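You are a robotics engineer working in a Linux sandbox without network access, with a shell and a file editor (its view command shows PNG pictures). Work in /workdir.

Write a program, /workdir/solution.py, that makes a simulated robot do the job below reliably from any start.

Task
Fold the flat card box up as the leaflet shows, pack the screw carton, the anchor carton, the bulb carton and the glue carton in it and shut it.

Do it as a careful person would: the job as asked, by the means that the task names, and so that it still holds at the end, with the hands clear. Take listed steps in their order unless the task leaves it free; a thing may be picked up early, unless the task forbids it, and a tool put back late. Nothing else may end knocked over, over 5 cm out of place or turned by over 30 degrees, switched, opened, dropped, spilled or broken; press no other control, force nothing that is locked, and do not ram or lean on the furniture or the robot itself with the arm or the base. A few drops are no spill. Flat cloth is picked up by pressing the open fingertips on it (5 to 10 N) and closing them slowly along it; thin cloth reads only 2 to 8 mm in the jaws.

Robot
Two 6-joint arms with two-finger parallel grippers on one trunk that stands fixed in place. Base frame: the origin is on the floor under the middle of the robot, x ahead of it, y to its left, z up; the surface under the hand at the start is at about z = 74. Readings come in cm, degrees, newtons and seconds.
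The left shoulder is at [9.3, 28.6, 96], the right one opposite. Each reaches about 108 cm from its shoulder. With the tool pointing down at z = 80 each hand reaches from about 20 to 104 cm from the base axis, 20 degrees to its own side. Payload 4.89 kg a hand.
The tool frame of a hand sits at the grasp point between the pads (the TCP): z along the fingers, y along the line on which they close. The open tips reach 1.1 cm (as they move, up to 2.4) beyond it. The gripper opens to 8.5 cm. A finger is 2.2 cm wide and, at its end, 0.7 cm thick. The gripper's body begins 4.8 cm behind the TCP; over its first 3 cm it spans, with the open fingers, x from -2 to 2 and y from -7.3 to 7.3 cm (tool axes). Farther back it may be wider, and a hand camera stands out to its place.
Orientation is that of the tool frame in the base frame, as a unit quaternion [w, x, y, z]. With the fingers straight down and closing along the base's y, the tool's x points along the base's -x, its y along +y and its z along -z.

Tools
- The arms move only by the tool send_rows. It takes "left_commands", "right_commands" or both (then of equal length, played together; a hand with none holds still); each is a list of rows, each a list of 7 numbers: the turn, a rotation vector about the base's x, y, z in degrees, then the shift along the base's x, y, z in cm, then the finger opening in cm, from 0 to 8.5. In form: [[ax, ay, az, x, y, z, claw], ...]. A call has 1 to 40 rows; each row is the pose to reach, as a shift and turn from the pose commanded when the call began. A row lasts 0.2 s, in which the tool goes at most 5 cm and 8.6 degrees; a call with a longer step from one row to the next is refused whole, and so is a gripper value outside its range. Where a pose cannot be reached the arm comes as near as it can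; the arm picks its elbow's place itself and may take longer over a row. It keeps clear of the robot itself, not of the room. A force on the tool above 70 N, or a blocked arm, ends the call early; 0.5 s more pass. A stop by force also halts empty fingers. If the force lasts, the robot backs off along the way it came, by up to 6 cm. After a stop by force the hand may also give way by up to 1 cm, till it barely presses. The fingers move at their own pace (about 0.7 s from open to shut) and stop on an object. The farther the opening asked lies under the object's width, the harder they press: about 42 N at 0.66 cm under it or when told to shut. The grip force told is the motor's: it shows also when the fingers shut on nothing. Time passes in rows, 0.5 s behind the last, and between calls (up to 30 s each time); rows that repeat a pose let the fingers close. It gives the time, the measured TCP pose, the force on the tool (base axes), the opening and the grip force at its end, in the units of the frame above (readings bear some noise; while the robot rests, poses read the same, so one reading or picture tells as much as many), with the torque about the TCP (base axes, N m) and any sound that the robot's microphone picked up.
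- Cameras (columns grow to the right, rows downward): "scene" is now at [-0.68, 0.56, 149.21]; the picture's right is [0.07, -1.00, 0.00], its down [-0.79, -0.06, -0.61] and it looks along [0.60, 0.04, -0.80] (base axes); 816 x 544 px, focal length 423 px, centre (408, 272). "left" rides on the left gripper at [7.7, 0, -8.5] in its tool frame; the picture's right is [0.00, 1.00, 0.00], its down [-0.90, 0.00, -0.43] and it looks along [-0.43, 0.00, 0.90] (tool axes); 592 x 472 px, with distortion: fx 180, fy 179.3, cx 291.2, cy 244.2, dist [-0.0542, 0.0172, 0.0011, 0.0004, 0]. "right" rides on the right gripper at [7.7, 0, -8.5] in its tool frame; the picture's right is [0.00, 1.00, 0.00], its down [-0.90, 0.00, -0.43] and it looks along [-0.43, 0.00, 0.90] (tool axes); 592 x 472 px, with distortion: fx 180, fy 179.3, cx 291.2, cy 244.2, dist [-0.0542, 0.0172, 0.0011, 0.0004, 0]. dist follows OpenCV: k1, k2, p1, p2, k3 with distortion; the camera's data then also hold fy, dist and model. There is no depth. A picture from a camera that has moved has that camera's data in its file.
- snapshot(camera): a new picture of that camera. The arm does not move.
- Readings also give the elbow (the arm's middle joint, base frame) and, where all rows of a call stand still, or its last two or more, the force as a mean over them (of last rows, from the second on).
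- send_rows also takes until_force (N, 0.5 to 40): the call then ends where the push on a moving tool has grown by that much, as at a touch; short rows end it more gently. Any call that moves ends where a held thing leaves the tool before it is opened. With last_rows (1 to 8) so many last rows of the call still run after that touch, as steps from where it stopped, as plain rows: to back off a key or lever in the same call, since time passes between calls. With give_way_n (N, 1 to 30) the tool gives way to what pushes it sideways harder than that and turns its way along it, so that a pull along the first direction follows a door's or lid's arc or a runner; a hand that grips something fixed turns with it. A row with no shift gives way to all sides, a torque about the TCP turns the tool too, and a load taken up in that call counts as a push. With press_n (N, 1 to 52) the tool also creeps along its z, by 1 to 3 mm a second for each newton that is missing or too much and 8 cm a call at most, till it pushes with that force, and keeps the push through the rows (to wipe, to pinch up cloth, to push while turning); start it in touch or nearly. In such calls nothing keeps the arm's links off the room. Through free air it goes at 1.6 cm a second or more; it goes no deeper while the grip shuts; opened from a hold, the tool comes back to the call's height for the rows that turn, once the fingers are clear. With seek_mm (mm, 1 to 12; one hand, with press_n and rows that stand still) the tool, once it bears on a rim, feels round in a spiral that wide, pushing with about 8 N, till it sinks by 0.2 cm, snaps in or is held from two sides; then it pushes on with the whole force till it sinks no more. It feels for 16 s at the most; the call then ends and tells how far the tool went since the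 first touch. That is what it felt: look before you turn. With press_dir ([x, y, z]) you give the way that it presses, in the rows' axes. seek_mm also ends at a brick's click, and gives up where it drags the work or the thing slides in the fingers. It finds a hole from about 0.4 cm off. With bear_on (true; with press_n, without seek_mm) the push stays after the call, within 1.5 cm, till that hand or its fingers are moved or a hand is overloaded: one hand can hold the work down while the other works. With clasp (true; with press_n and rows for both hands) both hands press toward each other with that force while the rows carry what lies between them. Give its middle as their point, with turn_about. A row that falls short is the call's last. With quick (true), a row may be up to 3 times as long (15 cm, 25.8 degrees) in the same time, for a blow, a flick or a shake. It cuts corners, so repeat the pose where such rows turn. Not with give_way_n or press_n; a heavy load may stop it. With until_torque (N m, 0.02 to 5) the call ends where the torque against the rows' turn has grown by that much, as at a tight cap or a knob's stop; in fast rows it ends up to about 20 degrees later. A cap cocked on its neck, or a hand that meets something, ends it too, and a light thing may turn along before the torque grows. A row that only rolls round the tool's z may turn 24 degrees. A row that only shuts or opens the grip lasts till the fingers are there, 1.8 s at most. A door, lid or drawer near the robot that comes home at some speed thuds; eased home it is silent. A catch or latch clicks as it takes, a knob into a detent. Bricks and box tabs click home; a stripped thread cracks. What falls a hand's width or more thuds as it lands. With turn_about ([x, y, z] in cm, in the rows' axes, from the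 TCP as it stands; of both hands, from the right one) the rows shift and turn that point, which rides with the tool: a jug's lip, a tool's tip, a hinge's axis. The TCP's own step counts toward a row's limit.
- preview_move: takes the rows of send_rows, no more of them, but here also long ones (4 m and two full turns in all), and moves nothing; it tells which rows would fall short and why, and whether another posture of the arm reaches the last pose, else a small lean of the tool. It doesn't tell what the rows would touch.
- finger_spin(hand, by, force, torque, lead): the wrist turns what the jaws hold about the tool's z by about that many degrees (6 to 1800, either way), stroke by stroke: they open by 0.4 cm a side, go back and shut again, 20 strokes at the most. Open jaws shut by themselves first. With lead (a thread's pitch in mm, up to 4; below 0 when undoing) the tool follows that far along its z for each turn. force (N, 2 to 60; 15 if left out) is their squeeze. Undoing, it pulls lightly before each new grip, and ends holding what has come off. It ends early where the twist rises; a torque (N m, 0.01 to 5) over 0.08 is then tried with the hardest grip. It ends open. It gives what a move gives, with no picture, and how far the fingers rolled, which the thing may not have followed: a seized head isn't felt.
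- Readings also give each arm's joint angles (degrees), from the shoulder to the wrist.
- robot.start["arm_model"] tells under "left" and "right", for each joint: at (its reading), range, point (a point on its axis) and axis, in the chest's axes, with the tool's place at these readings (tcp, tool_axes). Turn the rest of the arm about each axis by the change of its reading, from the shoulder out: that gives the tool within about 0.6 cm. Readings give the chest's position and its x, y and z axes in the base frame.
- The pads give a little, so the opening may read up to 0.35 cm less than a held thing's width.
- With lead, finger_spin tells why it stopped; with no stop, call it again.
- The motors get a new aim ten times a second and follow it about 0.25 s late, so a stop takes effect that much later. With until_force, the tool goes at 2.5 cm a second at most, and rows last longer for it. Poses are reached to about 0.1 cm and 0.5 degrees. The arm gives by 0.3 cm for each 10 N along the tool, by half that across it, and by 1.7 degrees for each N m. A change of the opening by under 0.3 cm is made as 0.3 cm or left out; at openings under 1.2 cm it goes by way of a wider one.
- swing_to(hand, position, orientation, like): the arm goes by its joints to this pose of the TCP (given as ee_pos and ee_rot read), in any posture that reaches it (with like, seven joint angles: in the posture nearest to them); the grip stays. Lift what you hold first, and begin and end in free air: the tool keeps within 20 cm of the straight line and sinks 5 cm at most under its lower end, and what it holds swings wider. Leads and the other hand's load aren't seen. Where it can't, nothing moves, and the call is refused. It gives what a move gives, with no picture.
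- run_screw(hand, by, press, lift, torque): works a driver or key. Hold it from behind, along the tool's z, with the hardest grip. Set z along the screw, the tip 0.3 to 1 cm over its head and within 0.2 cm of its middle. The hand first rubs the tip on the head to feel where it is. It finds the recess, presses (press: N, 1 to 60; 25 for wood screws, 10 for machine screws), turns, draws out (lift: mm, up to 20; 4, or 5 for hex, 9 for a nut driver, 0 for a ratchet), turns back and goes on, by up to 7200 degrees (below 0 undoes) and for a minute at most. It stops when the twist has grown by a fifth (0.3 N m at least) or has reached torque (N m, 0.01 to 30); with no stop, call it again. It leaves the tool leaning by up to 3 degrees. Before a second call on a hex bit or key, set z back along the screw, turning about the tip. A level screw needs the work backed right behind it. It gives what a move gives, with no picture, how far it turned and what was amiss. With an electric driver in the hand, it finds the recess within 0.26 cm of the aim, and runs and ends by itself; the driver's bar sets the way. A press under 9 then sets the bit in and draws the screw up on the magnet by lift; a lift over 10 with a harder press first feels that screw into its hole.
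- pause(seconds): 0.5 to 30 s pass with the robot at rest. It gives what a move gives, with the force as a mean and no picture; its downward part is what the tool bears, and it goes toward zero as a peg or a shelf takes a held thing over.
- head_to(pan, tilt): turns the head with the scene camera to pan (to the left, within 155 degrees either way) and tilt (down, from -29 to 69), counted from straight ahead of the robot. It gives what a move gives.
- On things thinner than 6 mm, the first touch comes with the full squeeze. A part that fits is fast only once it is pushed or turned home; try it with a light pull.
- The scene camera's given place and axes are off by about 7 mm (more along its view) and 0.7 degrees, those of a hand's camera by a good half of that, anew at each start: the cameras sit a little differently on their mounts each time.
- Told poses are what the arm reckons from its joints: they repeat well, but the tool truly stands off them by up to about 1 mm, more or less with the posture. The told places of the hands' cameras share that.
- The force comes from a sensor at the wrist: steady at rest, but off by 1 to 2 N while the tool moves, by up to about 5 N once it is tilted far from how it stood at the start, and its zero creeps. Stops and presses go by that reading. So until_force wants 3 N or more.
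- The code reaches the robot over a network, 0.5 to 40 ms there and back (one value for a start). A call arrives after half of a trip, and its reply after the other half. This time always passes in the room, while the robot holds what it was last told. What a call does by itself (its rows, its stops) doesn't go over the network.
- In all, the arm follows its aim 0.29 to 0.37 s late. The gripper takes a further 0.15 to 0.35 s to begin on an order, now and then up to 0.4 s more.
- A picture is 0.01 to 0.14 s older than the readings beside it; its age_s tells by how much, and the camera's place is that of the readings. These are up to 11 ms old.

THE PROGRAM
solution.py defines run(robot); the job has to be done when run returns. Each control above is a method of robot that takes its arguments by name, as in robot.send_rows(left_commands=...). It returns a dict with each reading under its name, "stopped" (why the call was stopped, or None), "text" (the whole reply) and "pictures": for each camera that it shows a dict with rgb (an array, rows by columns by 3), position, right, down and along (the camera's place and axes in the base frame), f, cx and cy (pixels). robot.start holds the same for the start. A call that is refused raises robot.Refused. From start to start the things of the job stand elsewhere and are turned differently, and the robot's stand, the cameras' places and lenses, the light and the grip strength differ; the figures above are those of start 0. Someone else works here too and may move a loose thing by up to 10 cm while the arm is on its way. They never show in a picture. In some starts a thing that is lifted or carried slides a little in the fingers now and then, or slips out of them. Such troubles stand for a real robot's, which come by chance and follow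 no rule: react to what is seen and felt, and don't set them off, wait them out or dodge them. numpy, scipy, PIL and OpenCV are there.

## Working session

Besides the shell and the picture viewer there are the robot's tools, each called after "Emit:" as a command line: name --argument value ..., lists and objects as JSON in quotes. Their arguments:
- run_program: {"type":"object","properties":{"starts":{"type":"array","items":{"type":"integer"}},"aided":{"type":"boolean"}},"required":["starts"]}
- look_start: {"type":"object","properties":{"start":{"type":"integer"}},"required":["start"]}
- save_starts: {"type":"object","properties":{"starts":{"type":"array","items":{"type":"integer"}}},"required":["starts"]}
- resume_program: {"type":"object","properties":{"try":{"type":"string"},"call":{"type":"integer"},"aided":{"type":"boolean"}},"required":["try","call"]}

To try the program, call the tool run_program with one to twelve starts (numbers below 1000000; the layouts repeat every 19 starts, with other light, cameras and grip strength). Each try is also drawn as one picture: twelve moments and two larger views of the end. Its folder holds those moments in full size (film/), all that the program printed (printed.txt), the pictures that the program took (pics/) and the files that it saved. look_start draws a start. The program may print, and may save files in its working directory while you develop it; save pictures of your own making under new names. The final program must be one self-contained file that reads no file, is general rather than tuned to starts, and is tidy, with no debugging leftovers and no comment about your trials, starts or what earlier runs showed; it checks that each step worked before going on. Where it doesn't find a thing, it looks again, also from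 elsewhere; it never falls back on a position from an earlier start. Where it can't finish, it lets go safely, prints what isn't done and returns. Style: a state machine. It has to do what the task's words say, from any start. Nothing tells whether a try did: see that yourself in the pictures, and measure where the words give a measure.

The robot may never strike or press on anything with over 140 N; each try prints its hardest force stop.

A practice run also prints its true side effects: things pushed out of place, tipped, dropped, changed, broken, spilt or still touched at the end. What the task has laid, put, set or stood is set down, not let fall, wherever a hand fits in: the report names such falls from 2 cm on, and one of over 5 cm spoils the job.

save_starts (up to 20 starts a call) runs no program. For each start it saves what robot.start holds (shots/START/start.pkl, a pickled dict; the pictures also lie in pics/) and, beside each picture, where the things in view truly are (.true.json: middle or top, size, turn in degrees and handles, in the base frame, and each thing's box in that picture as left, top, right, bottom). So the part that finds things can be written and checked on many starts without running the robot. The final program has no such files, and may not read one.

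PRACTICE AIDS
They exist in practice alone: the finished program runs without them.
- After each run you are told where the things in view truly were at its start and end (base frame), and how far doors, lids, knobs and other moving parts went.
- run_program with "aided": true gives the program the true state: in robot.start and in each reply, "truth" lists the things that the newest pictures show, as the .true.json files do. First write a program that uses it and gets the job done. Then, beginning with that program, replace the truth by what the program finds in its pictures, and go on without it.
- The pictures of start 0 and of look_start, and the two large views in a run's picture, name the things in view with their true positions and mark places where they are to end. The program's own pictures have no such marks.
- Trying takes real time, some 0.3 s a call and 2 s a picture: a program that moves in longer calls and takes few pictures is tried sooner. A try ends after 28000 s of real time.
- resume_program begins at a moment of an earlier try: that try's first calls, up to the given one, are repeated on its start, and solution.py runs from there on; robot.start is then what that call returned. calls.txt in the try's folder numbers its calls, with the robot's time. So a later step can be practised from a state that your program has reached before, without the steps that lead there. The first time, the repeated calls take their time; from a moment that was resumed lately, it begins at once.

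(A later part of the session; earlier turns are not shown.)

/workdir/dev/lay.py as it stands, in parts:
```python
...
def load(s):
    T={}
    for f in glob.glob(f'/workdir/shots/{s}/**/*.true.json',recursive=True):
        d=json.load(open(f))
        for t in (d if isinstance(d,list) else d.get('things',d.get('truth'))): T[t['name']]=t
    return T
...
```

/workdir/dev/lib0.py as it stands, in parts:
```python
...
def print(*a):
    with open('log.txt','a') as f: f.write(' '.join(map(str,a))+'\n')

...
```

View /workdir/dev/m.png

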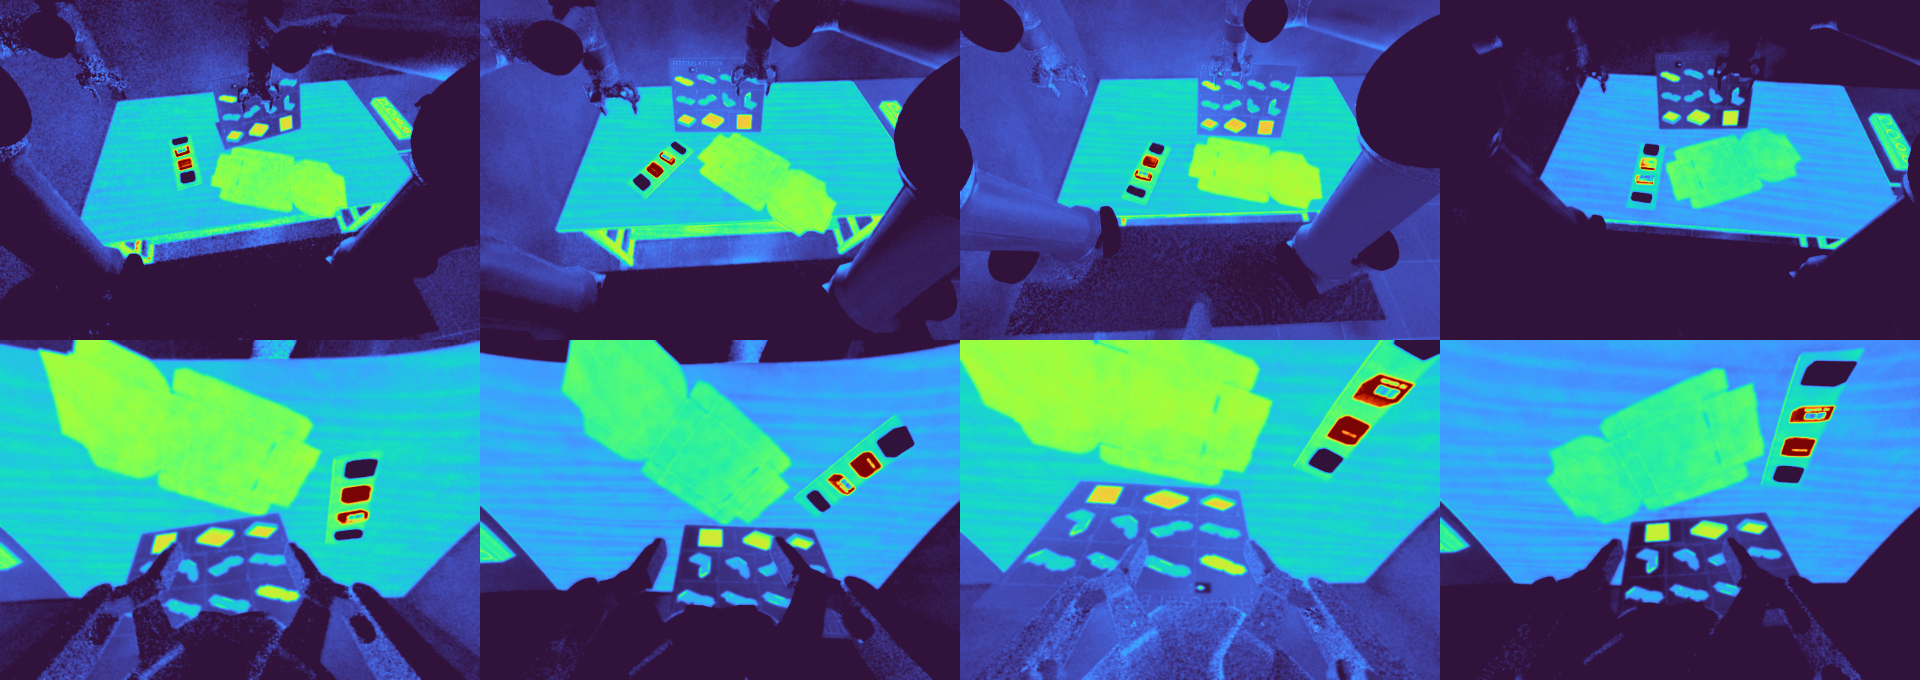

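```bash
cd /workdir; ls; ls dev runs; cat dev/lib0.py dev/prim.py
```

```text
dev
pics
runs
shots
solution.py
start0
dev:
L
all.png
cam.py
e0.py
e1.py
e_back.py
e_carry.py
e_close.py
e_front.py
e_raise.py
e_roll.py
lay.py
lib0.py
m.png
m2.png
mont.py
prim.py

runs:
002_start0
003_start0
004_start0
005_start0
006_start0
007_start0
008_start0
009_start0
010_start0
011_start0
012_start0
013_start0
014_start0
015_start0
016_start0
017_start0
018_start0
019_start0
020_start0
021_start0
022_start0
023_start0
024_start0
025_start0
026_start0
027_start0
028_start0
029_start0
030_start0
031_start0
032_start0
033_start0
import numpy as np, pickle, cv2
from scipy.spatial.transform import Rotation as R
HANDS=('left','right')
def print(*a):
    with open('log.txt','a') as f: f.write(' '.join(map(str,a))+'\n')

def unit(v):
    v=np.asarray(v,float); return v/np.linalg.norm(v)
def ori(z,x):
    z=unit(z); x=np.asarray(x,float); x=unit(x-z*(x@z))
    return R.from_matrix(np.c_[x,np.cross(z,x),z])
def reach(w): return 1.05+np.sqrt(5.749**2-(w/2-0.57)**2)-4.4
def sind(a): return np.sin(np.radians(a))
def cosd(a): return np.cos(np.radians(a))
def rotv(ax,a): return R.from_rotvec(unit(ax)*a,degrees=True)
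X,Y,Z=np.eye(3)
SH={'left side':'LS','right side':'RS','left front ear':'LFE','right front ear':'RFE','left back ear':'LBE','right back ear':'RBE','front wall':'FW','wall top':'WT','inner wall':'IW','back wall':'BW','lid':'LID','left lid wing':'LW','right lid wing':'RW','lid flap':'LF'}
class Rig:
    def __init__(s,robot):
        s.robot=robot; s.rep=robot.start; s.cmd={}; s.n=0
        for h in HANDS: s.cmd[h]=s.meas(h)+(min(8.5,max(0,s.rep[h+'_width'])) if s.rep[h+'_width']>0.15 else 0,)
        s.o=np.zeros(3); s.F=R.identity()
    def meas(s,h):
        q=s.rep[h+'_ee_rot']; return np.array(s.rep[h+'_ee_pos']),R.from_quat([q[1],q[2],q[3],q[0]])
    def setframe(s,o,yaw): s.o=np.array(o,float); s.F=rotv(Z,yaw)
    def truthframe(s,rep=None):
        T={t['name']:t for t in (rep or s.rep)['truth']}
        b=T['flat card box']; yaw=(b['yaw']+360)%360-180
        M={'left side':(9.15,0),'right side':(-9.15,0),'front wall':(0,9.65),'back wall':(0,-9.65)}
        A=[(0,0)];B=[b['centre'][:2]]
        for k,m in M.items():
            if 'flat card box '+k in T: A.append(m);B.append(T['flat card box '+k]['pivot'][:2])
        A=np.array(A,float);B=np.array(B,float)
        if len(A)>2:
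            a=A-A.mean(0);bb=B-B.mean(0); yaw=np.degrees(np.arctan2((a[:,0]*bb[:,1]-a[:,1]*bb[:,0]).sum(),(a*bb).sum()))
        o=B.mean(0)-rotv(Z,yaw).apply([*A.mean(0),0])[:2]
        s.setframe([*o,74.0],yaw); print('frame',s.o.round(2),round(yaw,2))
    def P(s,p,r,w=0,a=(0,0,0)):
        """pose with the point a (tool axes, from the tips' middle) at p (box frame)"""
        r=s.F*r; a=np.array([a[0],a[1],a[2]+reach(w)])
        return (s.o+s.F.apply(np.array(p,float))-r.apply(a),r,w)
    def tip(s,h,a=(0,0,0)):
        p,r=s.meas(h); return s.F.inv().apply(p+r.apply([a[0],a[1],a[2]+reach(s.rep[h+'_width'])])-s.o)
    def force(s,h): return s.F.inv().apply(s.rep[h+'_ft_force'])
    def go(s,step=3.0,turn=7.0,hold=0,**kw):
        paths={h:kw.pop(h) for h in HANDS if h in kw}
        paths={h:(p if isinstance(p,list) else [p]) for h,p in paths.items()}
        n=max(map(len,paths.values())); rows={h:[] for h in paths}
        for i in range(n):
            seg={h:(p[min(i-1,len(p)-1)] if i else s.cmd[h],p[min(i,len(p)-1)]) for h,p in paths.items()}
            m=max(max(np.linalg.norm(b[0]-a[0])/step,np.degrees((b[1]*a[1].inv()).magnitude())/turn,abs(b[2]-a[2])/min(2.4,2*step)) for a,b in seg.values())
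            m=max(1,int(np.ceil(m-1e-6)))
            for h,(a,b) in seg.items():
                rv=(b[1]*a[1].inv()).as_rotvec()
                for k in range(1,m+1):
                    t=k/m; rows[h].append((a[0]+(b[0]-a[0])*t,R.from_rotvec(rv*t)*a[1],a[2]+(b[2]-a[2])*t))
        for h in rows: rows[h]+=[rows[h][-1]]*hold
        N=len(next(iter(rows.values()))); i=0
        while i<N:
            args={}
            for h in rows:
                p0,r0,_=s.cmd[h]
                args[h+'_commands']=[[*map(float,(r*r0.inv()).as_rotvec(degrees=True)),*map(float,p-p0),float(np.clip(w,0,8.5))] for p,r,w in rows[h][i:i+40]]
            s.rep=s.robot.send_rows(**args,**kw); s.n+=1
            extra=[l[:150] for l in s.rep['text'].split('\n') if not l.startswith(('clock','left_','right_','chest','head','right joints','left joints','stops so'))]
            if extra and 'until_force' not in kw: print('   !',s.rep['clock'],extra)
            bad=s.rep['stopped'] or 'out of reach' in s.rep['text']
            for h in rows:
                s.cmd[h]=rows[h][i:i+40][-1]
                if bad or 'press_n' in kw: s.sync(h)
            if bad and 'held thing left' in str(bad):
                i+=int(bad.split('row ')[1].split()[0])-1
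                return s.go(step=4.5,turn=8,**{h:rows[h][i:] for h in rows},**kw)
            if bad: return False
            i+=40
        return True
    def sync(s,h): s.cmd[h]=s.meas(h)+(s.cmd[h][2],)
    def rel(s,h,d,w=None):
        p,r,w0=s.cmd[h]; return (p+s.F.apply(np.array(d,float)),r,w0 if w is None else w)
    def say(s,tag,cams=()):
        T={}
        for c in cams:
            rep=s.robot.snapshot(camera=c); s.last=rep; s.n+=1
            T.update({t['name']:t for t in rep.get('truth',[])})
        s.T=T
        out=' '.join(f"{v}={T['flat card box '+k]['now']:.0f}" for k,v in SH.items() if 'flat card box '+k in T and abs(T['flat card box '+k]['now'])>0.5)
        b=T.get('flat card box')
        if b: out+=f" box{s.F.inv().apply(np.array(b['centre'])-s.o).round(1)} y{b['yaw']:.0f} t{b['tilt']}"
        f=lambda v,n:'('+','.join(f'{x:.{n}f}' for x in v)+')'
        print(f"{tag} #{s.n} t={s.rep['clock']:.0f}",*[f"{h[0].upper()}{f(s.tip(h),2)}F{f(s.force(h),1)}" for h in HANDS],out)
def lean(d,a): return rotv(np.cross(Z,d),a)      # wrist towards d
def down(cam): return ori(-Z,cam)
def pad(r,e,w): return (0,np.sign(r.apply(Y)@e)*w/2,0)
def via(g,h,pose,z=9):
    p,r,w=g.cmd[h]; zz=g.o[2]+z+2.4
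    return [(np.r_[p[:2],max(p[2],zz)],r,w),(np.r_[pose[0][:2],max(zz,pose[0][2])],pose[1],pose[2]),pose]
def hold(g,h,u,v,cam,d,ang=20,w=6.0,f=40,z=9):
    r=lean(d,ang)*down(cam); a=(1.1*np.sign(r.apply(X)@d),0,0)
    g.go(**{h:via(g,h,g.P((u,v,0.4),r,w,a),z)})
    g.go(**{h:g.rel(h,(0,0,0))},hold=5,press_n=f,bear_on=True,press_dir=[0,0,-1])
def unhold(g,h):
    g.go(**{h:g.rel(h,(0,0,3))},step=1,hold=1); g.sync(h)
def lift(g,h,c,e,L,cam,top=50,w=4.5,tilt=12,pre=16,shrink=0,z=9):
    r=lean(e,tilt)*down(cam); a=pad(r,e,w); c=np.array([*c,0.0])
    g.go(**{h:via(g,h,g.P(c+e*(L+0.8)+Z*0.5,r,w,a),z)},hold=2); f0=g.force(h)
    g.go(**{h:g.rel(h,(0,0,-1.5))},step=0.12,until_force=4); z0=g.tip(h,a)[2]
    x=L-0.5; z0-=0.06
    for k in range(4):
        g.go(**{h:g.P(c+e*x+Z*z0,r,w,a)},step=0.2,hold=2); f1=g.force(h)-f0
        if f1@e>pre-2: break
        x-=min(0.6,(pre-f1@e)/19)
    L1=(g.tip(h,a)-c)@e
    g.go(**{h:[g.P(c+(x-shrink*t/top)*(e*cosd(t)+Z*sind(t))+Z*z0,r,w,a) for t in np.linspace(0,top,21)[1:]]},hold=2)
    print('  lift z0',z0.round(2),'x',round(x,2),'L',L1.round(2),f1.round(1),(g.force(h)-f0).round(1))
    return r,a
def side(g,h,s,top=170,wait=5):
    e=X*s; c=np.array([9.15*s,-3,0.15]); w=4.5
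    r,a=lift(g,h,c[:2],e,5.15,-Y)
    def at(t):
        k=np.clip((t-50)/40,0,1)
        return g.P(c+(4.3-0.4*k)*(e*cosd(t)+Z*sind(t))+0.15*(e*sind(t)-Z*cosd(t)),lean(e,12)*down(-Y),w,a)
    g.go(**{h:[at(t) for t in np.linspace(55,top,16)]},hold=int(wait*5)-1); g.say('over',[h])
    g.go(**{h:[at(t) for t in np.linspace(top,65,8)]}); g.go(**{h:g.rel(h,(0,0,4))}); g.say('rest',[h])
def ear(g,h,su,sv,cam,ang=152,wait=3,rho=3.6):
    r=down(cam); path=[g.P((su*u,sv*v,2.6),r,0) for u,v in ((13.6,10.3),(12.6,12.0),(11,13.4))]
    for t in np.linspace(0,ang,12):
        ub=9.15-rho*sind(t)+0.15*cosd(t); v=9.3+rho*cosd(t)+0.15*sind(t)+1.1
        ua=np.interp(t,[0,20,100,125],[9.3,10.3,10.3,9.3])
        path.append(g.P((su*(ua+ub)/2,sv*v,2.6),r,ua-ub))
    g.go(**{h:via(g,h,path[0],7.5)}); g.go(**{h:path[1:]},hold=int(5*wait)); g.say('ear',[h])
    g.go(**{h:path[::-1][:8]}); g.go(**{h:g.rel(h,(0,0,5))}); g.say('rest',[h])
def fold(g,h,c,e,L,cam,top,wait=5,rel=True):
    c=np.array([*c,0.15]); w=4.5
    r,a=lift(g,h,c[:2],e,L,cam)
    def at(t):
        k=np.clip((t-50)/40,0,1)
        return g.P(c+(L-0.85-0.3*k)*(e*cosd(t)+Z*sind(t))+0.15*(e*sind(t)-Z*cosd(t)),r,w,a)
    g.go(**{h:[at(t) for t in np.linspace(55,top,14)]},hold=int(wait*5)); g.say('over',[h])
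    if rel: g.go(**{h:[at(t) for t in np.linspace(top,top*0.4,8)]}); g.go(**{h:g.rel(h,(0,0,4))}); g.say('rest',[h])
def pinch(g):
    r=down(-X); g.go(left=via(g,'left',g.P((0,9.3,2.2),r,4))); g.go(left=g.P((0,9.3,2.2),r,0),hold=4)
def unpinch(g):
    g.go(left=g.rel('left',(0,0,0),4),hold=3); g.go(left=g.rel('left',(0,0,7)))
```

```bash
cd /workdir/dev; for f in e0.py e_front.py e_roll.py e_back.py e_carry.py e_raise.py e_close.py cam.py mont.py lay.py L; do echo "#### $f"; cat $f; done
```

```text
#### e0.py
def run(robot):
    g=Rig(robot); g.truthframe()
    g.go(right=g.P((-10,-6,12),down(-Y),4.5))
    for s in (-1,1):
        hold(g,'left',-2*s,6,Y,Y)
        side(g,'right',s)
        unhold(g,'left'); g.say('x',['left']); g.truthframe(g.last)
    g.go(left=g.rel('left',(0,6,9)))
    hold(g,'right',0,-4,-Y,-Y); g.say('hold',['right']); g.truthframe(g.last)
#### e_front.py
def run(robot):
    g=Rig(robot); g.setframe([48.5,-4.92,74],5.35)
    for s in (-1,1): ear(g,'left',s,1,Y)
    r,a=lift(g,'left',(0,14.75),Y,5.5,-X,top=60,shrink=-0.4); g.say('front',['left']); g.truthframe(g.last)
    def A(v,z,l=20,w=4.5):
        r=lean(Y,l)*down(-X); return g.P((0,v,z),r,w,pad(r,Y,w))
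    g.go(left=[A(16.3,4.0,12),A(15.7,3.1)],step=0.5,hold=1); g.say('slide',['left'])
    arc=lambda t:A(9.65+6.7*cosd(t),0.15+6.7*sind(t))
    for t0,t1 in ((28,70),(70,100),(100,118)):
        g.go(left=[arc(t) for t in np.linspace(t0,t1,7)],hold=2); g.say(f'arc{t1}',['left'])
    def top(k):
        rad=3.3+0.9*k; t=168+47*k; return A(9.65+rad*cosd(t),5.25+rad*sind(t),20-20*k)
    for k0,k1 in ((0,.5),(.5,1)):
        g.go(left=[top(k) for k in np.linspace(k0,k1,5)],hold=2+int(k0*20)); g.say(f'top{k1}',['left'])
    g.go(left=[top(k) for k in np.linspace(1,0,4)]+[arc(t) for t in np.linspace(118,80,6)]+[A(16,8)],hold=2); g.say('rest',['left'])
#### e_roll.py
def run(robot):
    g=Rig(robot); g.setframe([48.68,-5.18,74],5.5)
    def B(v,z,w,l):
        r=lean(Y,l)*down(-X); return g.P((0,v,z),r,w,pad(r,-Y,w))
    arc=lambda t:B(9.65+7.5*cosd(t),0.15+7.5*sind(t),4.7,35)
    g.go(left=[B(12.5,11.5,4.7,20),B(15,11.5,4.7,35),arc(55)])
    g.go(left=[arc(t) for t in np.linspace(55,118,10)],hold=2); g.say('up',['left'])
    def at(a):
        k=np.clip((a-20)/90,0,1); hv=8.95+0.26*k; hz=5.25+0.54*k; d=3.7-0.4*k
        v=hv-d*sind(a)-0.15*cosd(a); z=hz-d*cosd(a)+0.15*sind(a); l=35*np.clip((a-30)/78,0,1)
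        return B(v,z,(9.8-v)/cosd(l),l)
    for a0,a1 in ((108,80),(80,50),(50,30),(30,15),(15,7),(7,0)):
        g.go(left=[at(a) for a in np.linspace(a0,a1,6)[1:]],hold=3); g.say(f'a{a1} w{g.rep["left_width"]} g{g.rep["left_grip_force"]}',['left'])
    g.go(left=g.rel('left',(0,0,0),3),hold=3); g.say('open',['left'])
    g.go(left=g.rel('left',(0,0,8),6),hold=3); g.say('rest',['left','scene'])
#### e_back.py
def run(robot):
    g=Rig(robot); g.setframe([48.7,-5.12,74],5.5)
    pinch(g); unhold(g,'right')
    for s in (-1,1): ear(g,'right',s,-1,-Y)
    unpinch(g); g.go(right=via(g,'right',g.P((-8,-28,9),down(-Y),4.5)))
    for s in (-1,1):
        hold(g,'left',-1*s,-17.5,Y,Y)
        fold(g,'right',(8.7*s,-26),X*s,4.2,-Y,165)
        unhold(g,'left'); g.say('x',['left']); g.truthframe(g.last)
    pinch(g); g.say('pinch',['left']); g.truthframe(g.last)
    fold(g,'right',(0,-33.1),-Y,4.2,-X,115,3,False)
    g.say('x',['scene'])
#### e_carry.py
def run(robot):
    g=Rig(robot); g.setframe([48.85,-5.2,74],5.65)
    r=lean(-Y,12)*down(-X); a=pad(r,-Y,4.5)
    A=lambda v,z:g.P((0,v,z),r,4.5,a)
    def C(b,w,lf=None):
        lf=75-20*b/65; t=b+lf
        return g.P((0,-9.65-23.4*cosd(b)-2.6*cosd(t),0.15+23.4*sind(b)+2.6*sind(t)),lean(-Y,90-t)*down(-X),w)
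    g.go(right=[A(-33.5,4.3),A(-36,3.8),C(0,4.5)],step=0.8); g.go(right=C(0,0),hold=4); g.say(f'in {g.rep["right_width"]}',['right'])
    g.go(right=[C(b,0) for b in np.linspace(0,65,14)],hold=15); g.say(f'up {g.rep["right_width"]}',['right','scene'])
    g.go(right=[C(b,0) for b in np.linspace(65,38,6)],hold=1); g.go(right=C(38,4),hold=4)
    g.go(right=g.rel('right',(0,0,6)),hold=2); g.say(f'rest',['right','scene'])
    unpinch(g); rl=lean(Y,30)*down(Y)
    g.go(left=[g.P((0,9.3,9),rl,6,(1.1,0,0)),g.P((0,9.3,5.8),rl,6,(1.1,0,0))])
    g.go(left=g.rel('left',(0,0,0)),hold=5,press_n=15,bear_on=True,press_dir=[0,0,-1]); g.say('hold',['left'])
    def B(v,z,w=7.3,l=40):
        r=lean(-Y,l)*down(-X); return g.P((0,v,z),r,w,pad(r,Y,w))
    arc=lambda t,rad=21.5:B(-9.65-rad*cosd(t),0.15+rad*sind(t))
    g.go(right=[B(-31,24),B(-33,16),B(-31,10),arc(22)]); g.say('behind',['right','scene'])
    g.go(right=[arc(t) for t in np.linspace(22,90,10)],hold=2); g.say('vert',['right','left','scene'])
    lid=lambda al,d,**k:B(-9.65+d*cosd(al)-0.15*sind(al),5.3+d*sind(al)+0.15*cosd(al),**k)
    g.go(right=[lid(75,12),lid(60,9),lid(45,7)],hold=2); g.say('45',['right','left','scene'])
    g.go(right=[lid(35,6.3),lid(27,6)],hold=2); g.say('27',['right','left','scene'])
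#### e_raise.py
def run(robot):
    g=Rig(robot); g.setframe([48.85,-5.2,74],5.65)
    r=lean(-Y,30)*down(-Y)
    K=lambda v,z:g.P((0,v,z),r,5,(-1.1,0,0))
    arc=lambda t,rad=21:K(-9.65-rad*cosd(t),0.15+rad*sind(t))
    g.go(right=[K(-39,16),K(-35,2.5),arc(7)]); g.say('under',['right'])
    g.go(right=[arc(t) for t in np.linspace(7,50,8)],hold=1); g.say('50',['right','left'])
    g.go(right=[arc(t) for t in np.linspace(50,102,8)],hold=25); g.say('up',['right','left'])
    g.go(right=[arc(t) for t in np.linspace(102,30,10)],hold=2); g.say('rest',['right','left'])
    unpinch(g); rl=lean(Y,30)*down(Y)
    g.go(left=[g.P((0,9.3,9),rl,6,(1.1,0,0)),g.P((0,9.3,5.8),rl,6,(1.1,0,0))])
    g.go(left=g.rel('left',(0,0,0)),hold=5,press_n=25,bear_on=True,press_dir=[0,0,-1]); g.say('hold',['left'])
    def B(v,z,w=7.3,l=40):
        r=lean(-Y,l)*down(-X); return g.P((0,v,z),r,w,pad(r,Y,w))
    arc=lambda t,rad=21.5:B(-9.65-rad*cosd(t),0.15+rad*sind(t))
    g.go(right=[K(-36,12),B(-35,12),arc(30)]); g.say('behind',['right','left'])
    g.go(right=[arc(t) for t in np.linspace(30,90,10)],hold=2); g.say('vert',['right','left','scene'])
    lid=lambda al,d,**k:B(-9.65+d*cosd(al)-0.15*sind(al),5.3+d*sind(al)+0.15*cosd(al),**k)
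    g.go(right=[lid(75,12),lid(60,9),lid(45,7)],hold=2); g.say('45',['right','left','scene'])
    g.go(right=[lid(35,6.3),lid(27,6)],hold=2); g.say('27',['right','left','scene'])
#### e_close.py
def run(robot):
    g=Rig(robot); g.setframe([48.85,-5.2,74],5.65)
    rl=lean(Y,30)*down(Y); K=lambda v,z:g.P((0,v,z),rl,6,(-1.1,0,0))
    def B(v,z,w=7.3,l=40):
        r=lean(-Y,l)*down(-X); return g.P((0,v,z),r,w,pad(r,Y,w))
    def lid(al,d=6,za=3.8):
        v=-9.65+d*cosd(al)-0.15*sind(al); z=5.3+d*sind(al)+0.15*cosd(al)
        return B(v,z,np.hypot(v+9.85,z-za),np.degrees(np.arctan2(z-za,v+9.85)))
    S=lambda t:g.say(t,['right','left','scene'])
    g.go(left=g.rel('left',(0,1,2)),step=1); g.sync('left'); g.go(left=K(13,9.5)); S('free')
    g.go(right=[lid(a) for a in (35,25,16)],step=0.5,hold=2); S('16')
    g.go(left=[K(10.5,8.6),K(9.2,7.9),K(8.15,7.55)],step=0.4,hold=2); S('tuck')
    g.go(right=lid(8),step=0.2,hold=2); S('8')
    g.go(left=K(11,9),hold=2); S('off')
    g.go(right=lid(0),step=0.2,hold=2); S('0')
    g.go(left=[K(9,11),K(5,11),K(5,8)]); g.go(left=K(5,6),step=0.2,until_force=15); S('press')
    g.go(left=g.rel('left',(0,0,0)),hold=30); S('held')
    g.go(right=g.rel('right',(0,-3,5)),hold=2); S('roff')
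    g.go(left=g.rel('left',(0,3,5)),hold=2); S('loff')
    robot.pause(seconds=20); S('later')
#### cam.py
import numpy as np, cv2
def project(c,P):
    P=np.asarray(P,float); d=P-np.asarray(c['position'])
    z=d@np.asarray(c['along']); z=np.maximum(z,1e-3); x=d@np.asarray(c['right'])/z; y=d@np.asarray(c['down'])/z
    if c.get('dist') is not None:
        k1,k2,p1,p2,k3=c['dist']; r2=x*x+y*y; g=1+k1*r2+k2*r2*r2+k3*r2**3
        x,y=x*g+2*p1*x*y+p2*(r2+2*x*x),y*g+p1*(r2+2*y*y)+2*p2*x*y
    return np.stack([c['f']*x+c['cx'],c.get('fy',c['f'])*y+c['cy']],-1)
def rect(c,o,u,v,W,H,s):
    a,b=np.meshgrid(np.arange(int(W*s))/s,np.arange(int(H*s))/s)
    P=np.asarray(o)+a[...,None]*np.asarray(u)+b[...,None]*np.asarray(v)
    p=project(c,P).astype(np.float32)
    return cv2.remap(np.ascontiguousarray(c['rgb'][:,:,::-1]),p[...,0],p[...,1],cv2.INTER_CUBIC)
#### mont.py
import sys,cv2,numpy as np,glob,os
def mont(files,out,cols=3,scale=1.0,crop=None):
    ims=[]
    for f in files:
        im=cv2.imread(f)
        if crop: im=im[crop[1]:crop[3],crop[0]:crop[2]]
        im=cv2.resize(im,None,fx=scale,fy=scale,interpolation=cv2.INTER_CUBIC if scale>1 else cv2.INTER_AREA)
        cv2.putText(im,os.path.basename(f)[:-4],(4,16),0,0.5,(0,255,0),1)
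        ims.append(im)
    H=max(i.shape[0] for i in ims);W=max(i.shape[1] for i in ims)
    ims=[cv2.copyMakeBorder(i,0,H-i.shape[0],0,W-i.shape[1],0) for i in ims]
    while len(ims)%cols: ims.append(ims[0]*0)
    cv2.imwrite(out,np.vstack([np.hstack(ims[i:i+cols]) for i in range(0,len(ims),cols)]))
if __name__=='__main__':
    mont(sys.argv[3:],'/workdir/dev/m.png',int(sys.argv[1]),float(sys.argv[2]))
#### lay.py
import json,glob,numpy as np,cv2
def load(s):
    T={}
    for f in glob.glob(f'/workdir/shots/{s}/**/*.true.json',recursive=True):
        d=json.load(open(f))
        for t in (d if isinstance(d,list) else d.get('things',d.get('truth'))): T[t['name']]=t
    return T
if __name__=='__main__':
    ims=[]
    for s in range(19):
        T=load(s); im=np.full((300,330,3),255,np.uint8)
        px=lambda p:np.c_[(55-p[:,1])*3,(100-p[:,0])*3].astype(np.int32)
        def poly(c,yaw,pts,col):
            a=np.radians(yaw);Rm=np.array([[np.cos(a),-np.sin(a)],[np.sin(a),np.cos(a)]]);cv2.polylines(im,[px(np.array(pts)@Rm.T+c[:2])],True,col,1)
        b=T['flat card box'];yaw=(b['yaw']+360)%360-180
        h=[(8.6,20.3),(8.6,15),(14.3,15),(14.3,-15),(8.7,-15),(12.9,-20),(12.9,-31),(8.2,-33),(7,-37.3)]
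        poly(b['centre'],yaw,h+[(-x,y) for x,y in h[::-1]],(0,120,220))
        for k,t in T.items():
            if 'size' in t and 'flat' not in k:
                w,d=t['size'][0]/2,t['size'][1]/2; poly(t['centre'],t['yaw'],[(w,d),(w,-d),(-w,-d),(-w,d)],(0,0,0))
        cv2.putText(im,f"{s}: {b['centre'][0]:.0f},{b['centre'][1]:.0f},{yaw:.0f}",(2,295),0,0.5,(0,0,200)); cv2.circle(im,(165,300),5,(0,0,0)); cv2.rectangle(im,(0,0),(329,299),(128,128,128))
        ims.append(im)
    ims.append(ims[0]*0+255)
    cv2.imwrite('/workdir/dev/m.png',np.vstack([np.hstack(ims[i:i+5]) for i in range(0,20,5)]))
#### L
#!/bin/bash
d=$(ls -d /workdir/runs/* | tail -1); echo $d; date +%H:%M:%S; cat $d/log.txt
```

View /workdir/start0/pics/000_scene.png

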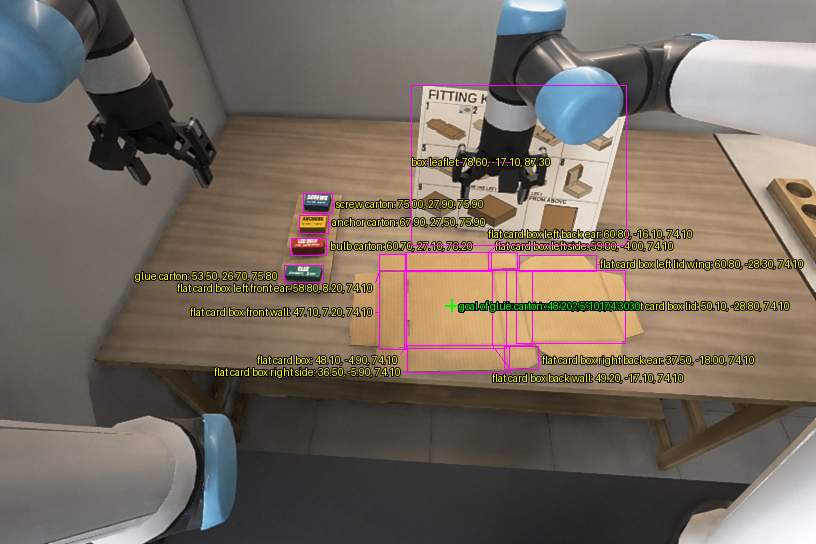

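```bash
cd /workdir/dev; python lay.py; cp m.png m2.png; python - <<'E'
from lay import *
T=load(0)
for k,t in T.items(): print(t)
E
ls ../runs/033_start0 ../runs/033_start0/pics ../runs/002_start0/pics; cat ../runs/033_start0/log.txt
```

```text
{'name': 'flat card box', 'centre': [48.1, -4.9, 74.1], 'size': [18.3, 19.3, 0.3], 'yaw': -175.0, 'tilt': 0, 'foot_top_z': [74.0, 74.3], 'box': [43, 160, 162, 245]}
{'name': 'screw carton', 'centre': [75.0, 27.9, 75.9], 'size': [6.0, 4.0, 2.0], 'yaw': -90.0, 'tilt': 0, 'foot_top_z': [74.9, 76.9], 'box': [241, 292, 265, 307]}
{'name': 'flat card box inside', 'top': [48.2, -5.1, 74.3], 'size': [15.6, 15.6], 'yaw': -175.0}
{'name': 'anchor carton', 'centre': [67.9, 27.5, 75.9], 'size': [6.0, 4.0, 2.0], 'yaw': -87.0, 'tilt': 0, 'foot_top_z': [74.9, 76.9], 'box': [236, 270, 262, 288]}
{'name': 'bulb carton', 'centre': [60.7, 27.1, 76.2], 'size': [7.0, 2.6, 2.6], 'yaw': -84.0, 'tilt': 0, 'foot_top_z': [74.9, 77.5], 'box': [228, 249, 260, 265]}
{'name': 'glue carton', 'centre': [53.5, 26.7, 75.8], 'size': [7.5, 2.8, 1.8], 'yaw': -90.0, 'tilt': 0, 'foot_top_z': [74.9, 76.7], 'box': [222, 222, 257, 236]}
{'name': 'flat card box left side', 'centre': [59.8, -4.0, 74.1], 'moves': 'turns', 'axis': [0.08, -1.0, 0.0], 'pivot': [57.3, -4.2, 74.1], 'now': 0.0, 'shut_open': [90.0, 0.0], 'box': [94, 239, 168, 261]}
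{'name': 'flat card box left back ear', 'centre': [60.8, -16.1, 74.1], 'handles': [[60.0, -18.4, 74.1]], 'moves': 'turns', 'axis': [-1.0, -0.08, 0.0], 'pivot': [60.6, -13.3, 74.1], 'now': 0.0, 'shut_open': [90.0, 0.0], 'box': [73, 246, 103, 262]}
{'name': 'flat card box back wall', 'centre': [49.2, -17.1, 74.1], 'moves': 'turns', 'axis': [-1.0, -0.08, 0.0], 'pivot': [48.9, -14.6, 74.1], 'now': -0.0, 'shut_open': [90.0, 0.0], 'box': [18, 169, 93, 247]}
{'name': 'box leaflet', 'centre': [78.6, -17.1, 87.3], 'size': [42.0, 19.3, 26.5], 'yaw': -96.0, 'tilt': 0, 'foot_top_z': [74.0, 100.5], 'box': [-63, 274, 181, 454]}
{'name': 'flat card box left front ear', 'centre': [58.8, 8.2, 74.1], 'handles': [[57.6, 10.4, 74.1]], 'moves': 'turns', 'axis': [1.0, 0.08, 0.0], 'pivot': [59.1, 5.3, 74.1], 'now': -0.0, 'shut_open': [90.0, 0.0], 'box': [161, 238, 187, 255]}
{'name': 'flat card box front wall', 'centre': [47.1, 7.2, 74.1], 'moves': 'turns', 'axis': [1.0, 0.08, 0.0], 'pivot': [47.3, 4.7, 74.1], 'now': -0.0, 'shut_open': [90.0, 0.0], 'box': [129, 157, 182, 239]}
{'name': 'flat card box left lid wing', 'centre': [60.8, -28.3, 74.1], 'handles': [[62.4, -29.3, 74.1]], 'moves': 'turns', 'axis': [0.08, -1.0, 0.0], 'pivot': [58.8, -28.1, 74.1], 'now': 0.0, 'shut_open': [90.0, 0.0], 'box': [4, 245, 73, 264]}
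{'name': 'flat card box right side', 'centre': [36.5, -5.9, 74.1], 'moves': 'turns', 'axis': [-0.08, 1.0, 0.0], 'pivot': [39.0, -5.7, 74.1], 'now': 0.0, 'shut_open': [90.0, 0.0], 'box': [24, 132, 129, 170]}
{'name': 'flat card box right back ear', 'centre': [37.5, -18.0, 74.1], 'handles': [[38.1, -20.2, 74.1]], 'moves': 'turns', 'axis': [-1.0, -0.08, 0.0], 'pivot': [37.2, -15.2, 74.1], 'now': 0.0, 'shut_open': [90.0, 0.0], 'box': [-3, 141, 44, 171]}
{'name': 'flat card box lid', 'centre': [50.1, -28.8, 74.1], 'moves': 'turns', 'axis': [-1.0, -0.08, 0.0], 'pivot': [49.4, -19.7, 74.1], 'now': 0.0, 'shut_open': [90.0, 0.0], 'box': [-37, 170, 73, 252]}
../runs/002_start0/pics:
000_left.json
000_left.png
000_right.json
000_right.png
000_scene.json
000_scene.png
002_right.json
002_right.png
004_right.json
004_right.png
006_right.json
006_right.png
009_right.json
009_right.png
011_right.json
011_right.png
013_right.json
013_right.png
016_right.json
016_right.png
018_right.json
018_right.png
022_right.json
022_right.png
024_right.json
024_right.png
026_right.json
026_right.png
028_right.json
028_right.png
030_right.json
030_right.png
033_right.json
033_right.png
037_scene.json
037_scene.png

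../runs/033_start0:
calls.txt
film
film.png
log.txt
pics
printed.txt
solution.py

../runs/033_start0/pics:
236_scene.json
236_scene.png
239_right.json
239_right.png
240_left.json
240_left.png
241_scene.json
241_scene.png
243_right.json
243_right.png
244_left.json
244_left.png
245_scene.json
245_scene.png
247_right.json
247_right.png
248_left.json
248_left.png
249_scene.json
249_scene.png
251_right.json
251_right.png
252_left.json
252_left.png
253_scene.json
253_scene.png
255_right.json
255_right.png
256_left.json
256_left.png
257_scene.json
257_scene.png
259_right.json
259_right.png
260_left.json
260_left.png
261_scene.json
261_scene.png
264_right.json
264_right.png
265_left.json
265_left.png
266_scene.json
266_scene.png
268_right.json
268_right.png
269_left.json
269_left.png
270_scene.json
270_scene.png
272_right.json
272_right.png
273_left.json
273_left.png
274_scene.json
274_scene.png
276_right.json
276_right.png
277_left.json
277_left.png
278_scene.json
278_scene.png
281_right.json
281_right.png
282_left.json
282_left.png
283_scene.json
283_scene.png
free #5 t=359 L(-0.03,13.98,8.86)F(0.2,2.0,0.1) R(-0.01,-7.64,8.09)F(0.3,-0.3,3.2) LS=91 RS=91 LBE=90 RBE=90 FW=90 WT=92 IW=88 BW=90 LID=40 LW=93 RW=94 LF=63 box[0.  0.7 0.1] y-174 t0
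16 #9 t=361 L(-0.03,13.96,8.85)F(0.2,2.1,-0.1) R(0.07,-6.92,5.46)F(-0.2,0.1,3.4) LS=91 RS=91 LBE=90 RBE=90 FW=90 WT=92 BW=90 LID=69 LW=93 RW=94 LF=63 box[0.  1.  0.1] y-174 t0
tuck #13 t=365 L(-0.00,9.19,7.02)F(0.6,4.6,0.0) R(0.08,-6.95,5.46)F(0.2,-1.6,3.0) LS=91 RS=91 RBE=90 FW=90 WT=92 BW=89 LID=72 LW=93 RW=94 LF=112 box[0.  0.7 0.1] y-174 t0
8 #17 t=367 L(-0.03,9.20,6.92)F(0.2,5.0,-2.9) R(0.08,-6.84,5.37)F(-1.5,-1.1,10.9) LS=91 RS=91 RBE=89 FW=90 WT=92 BW=86 LID=80 LW=93 RW=94 LF=113 box[0.  0.7 0.1] y-174 t0
off #21 t=368 L(-0.00,11.96,8.41)F(-0.1,2.4,-0.6) R(0.08,-6.83,5.03)F(0.4,-1.0,4.1) LS=91 RS=91 RBE=90 FW=89 WT=92 BW=88 LID=83 LW=93 RW=94 LF=92 box[0.  0.7 0.1] y-174 t0
0 #25 t=370 L(-0.00,11.95,8.41)F(-0.1,2.4,-0.7) R(0.11,-6.76,4.65)F(0.4,-0.2,2.2) LS=91 RS=91 RBE=90 FW=89 WT=92 BW=89 LID=89 LW=93 RW=94 LF=90 box[0.  0.8 0.1] y-174 t0
press #30 t=374 L(0.01,5.98,5.38)F(0.0,2.4,0.6) R(0.08,-6.73,4.59)F(0.1,0.2,0.7) LS=91 RS=91 RFE=90 RBE=90 FW=90 WT=92 IW=88 BW=89 LID=93 RW=94 LF=87 box[0.  0.8 0.1] y-174 t0
held #34 t=381 L(0.01,5.98,5.38)F(0.2,2.8,0.0) R(0.08,-6.73,4.59)F(0.2,0.2,0.5) LS=91 RS=91 RFE=90 RBE=90 FW=90 WT=92 IW=88 BW=88 LID=94 RW=94 LF=85 box[0.  0.8 0.2] y-174 t0
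roff #38 t=382 L(0.00,5.97,5.38)F(0.1,2.5,0.0) R(0.04,-9.76,9.64)F(0.6,0.5,0.6) LS=91 RS=91 FW=90 WT=92 IW=88 BW=88 LID=94 RW=94 LF=85 box[0.  0.8 0.2] y-174 t0
loff #42 t=384 L(0.01,8.96,10.34)F(0.1,2.3,-0.3) R(0.05,-9.75,9.63)F(0.3,0.5,0.3) LS=91 RS=91 FW=90 WT=92 IW=88 BW=88 LID=94 RW=94 LF=85 box[0.  0.8 0.2] y-174 t0
later #45 t=384 L(0.01,8.96,10.34)F(0.1,2.3,-0.3) R(0.05,-9.75,9.63)F(0.3,0.5,0.3) LS=91 RS=91 FW=90 WT=92 IW=88 BW=88 LID=94 RW=94 LF=85 box[0.  0.8 0.2] y-174 t0
```

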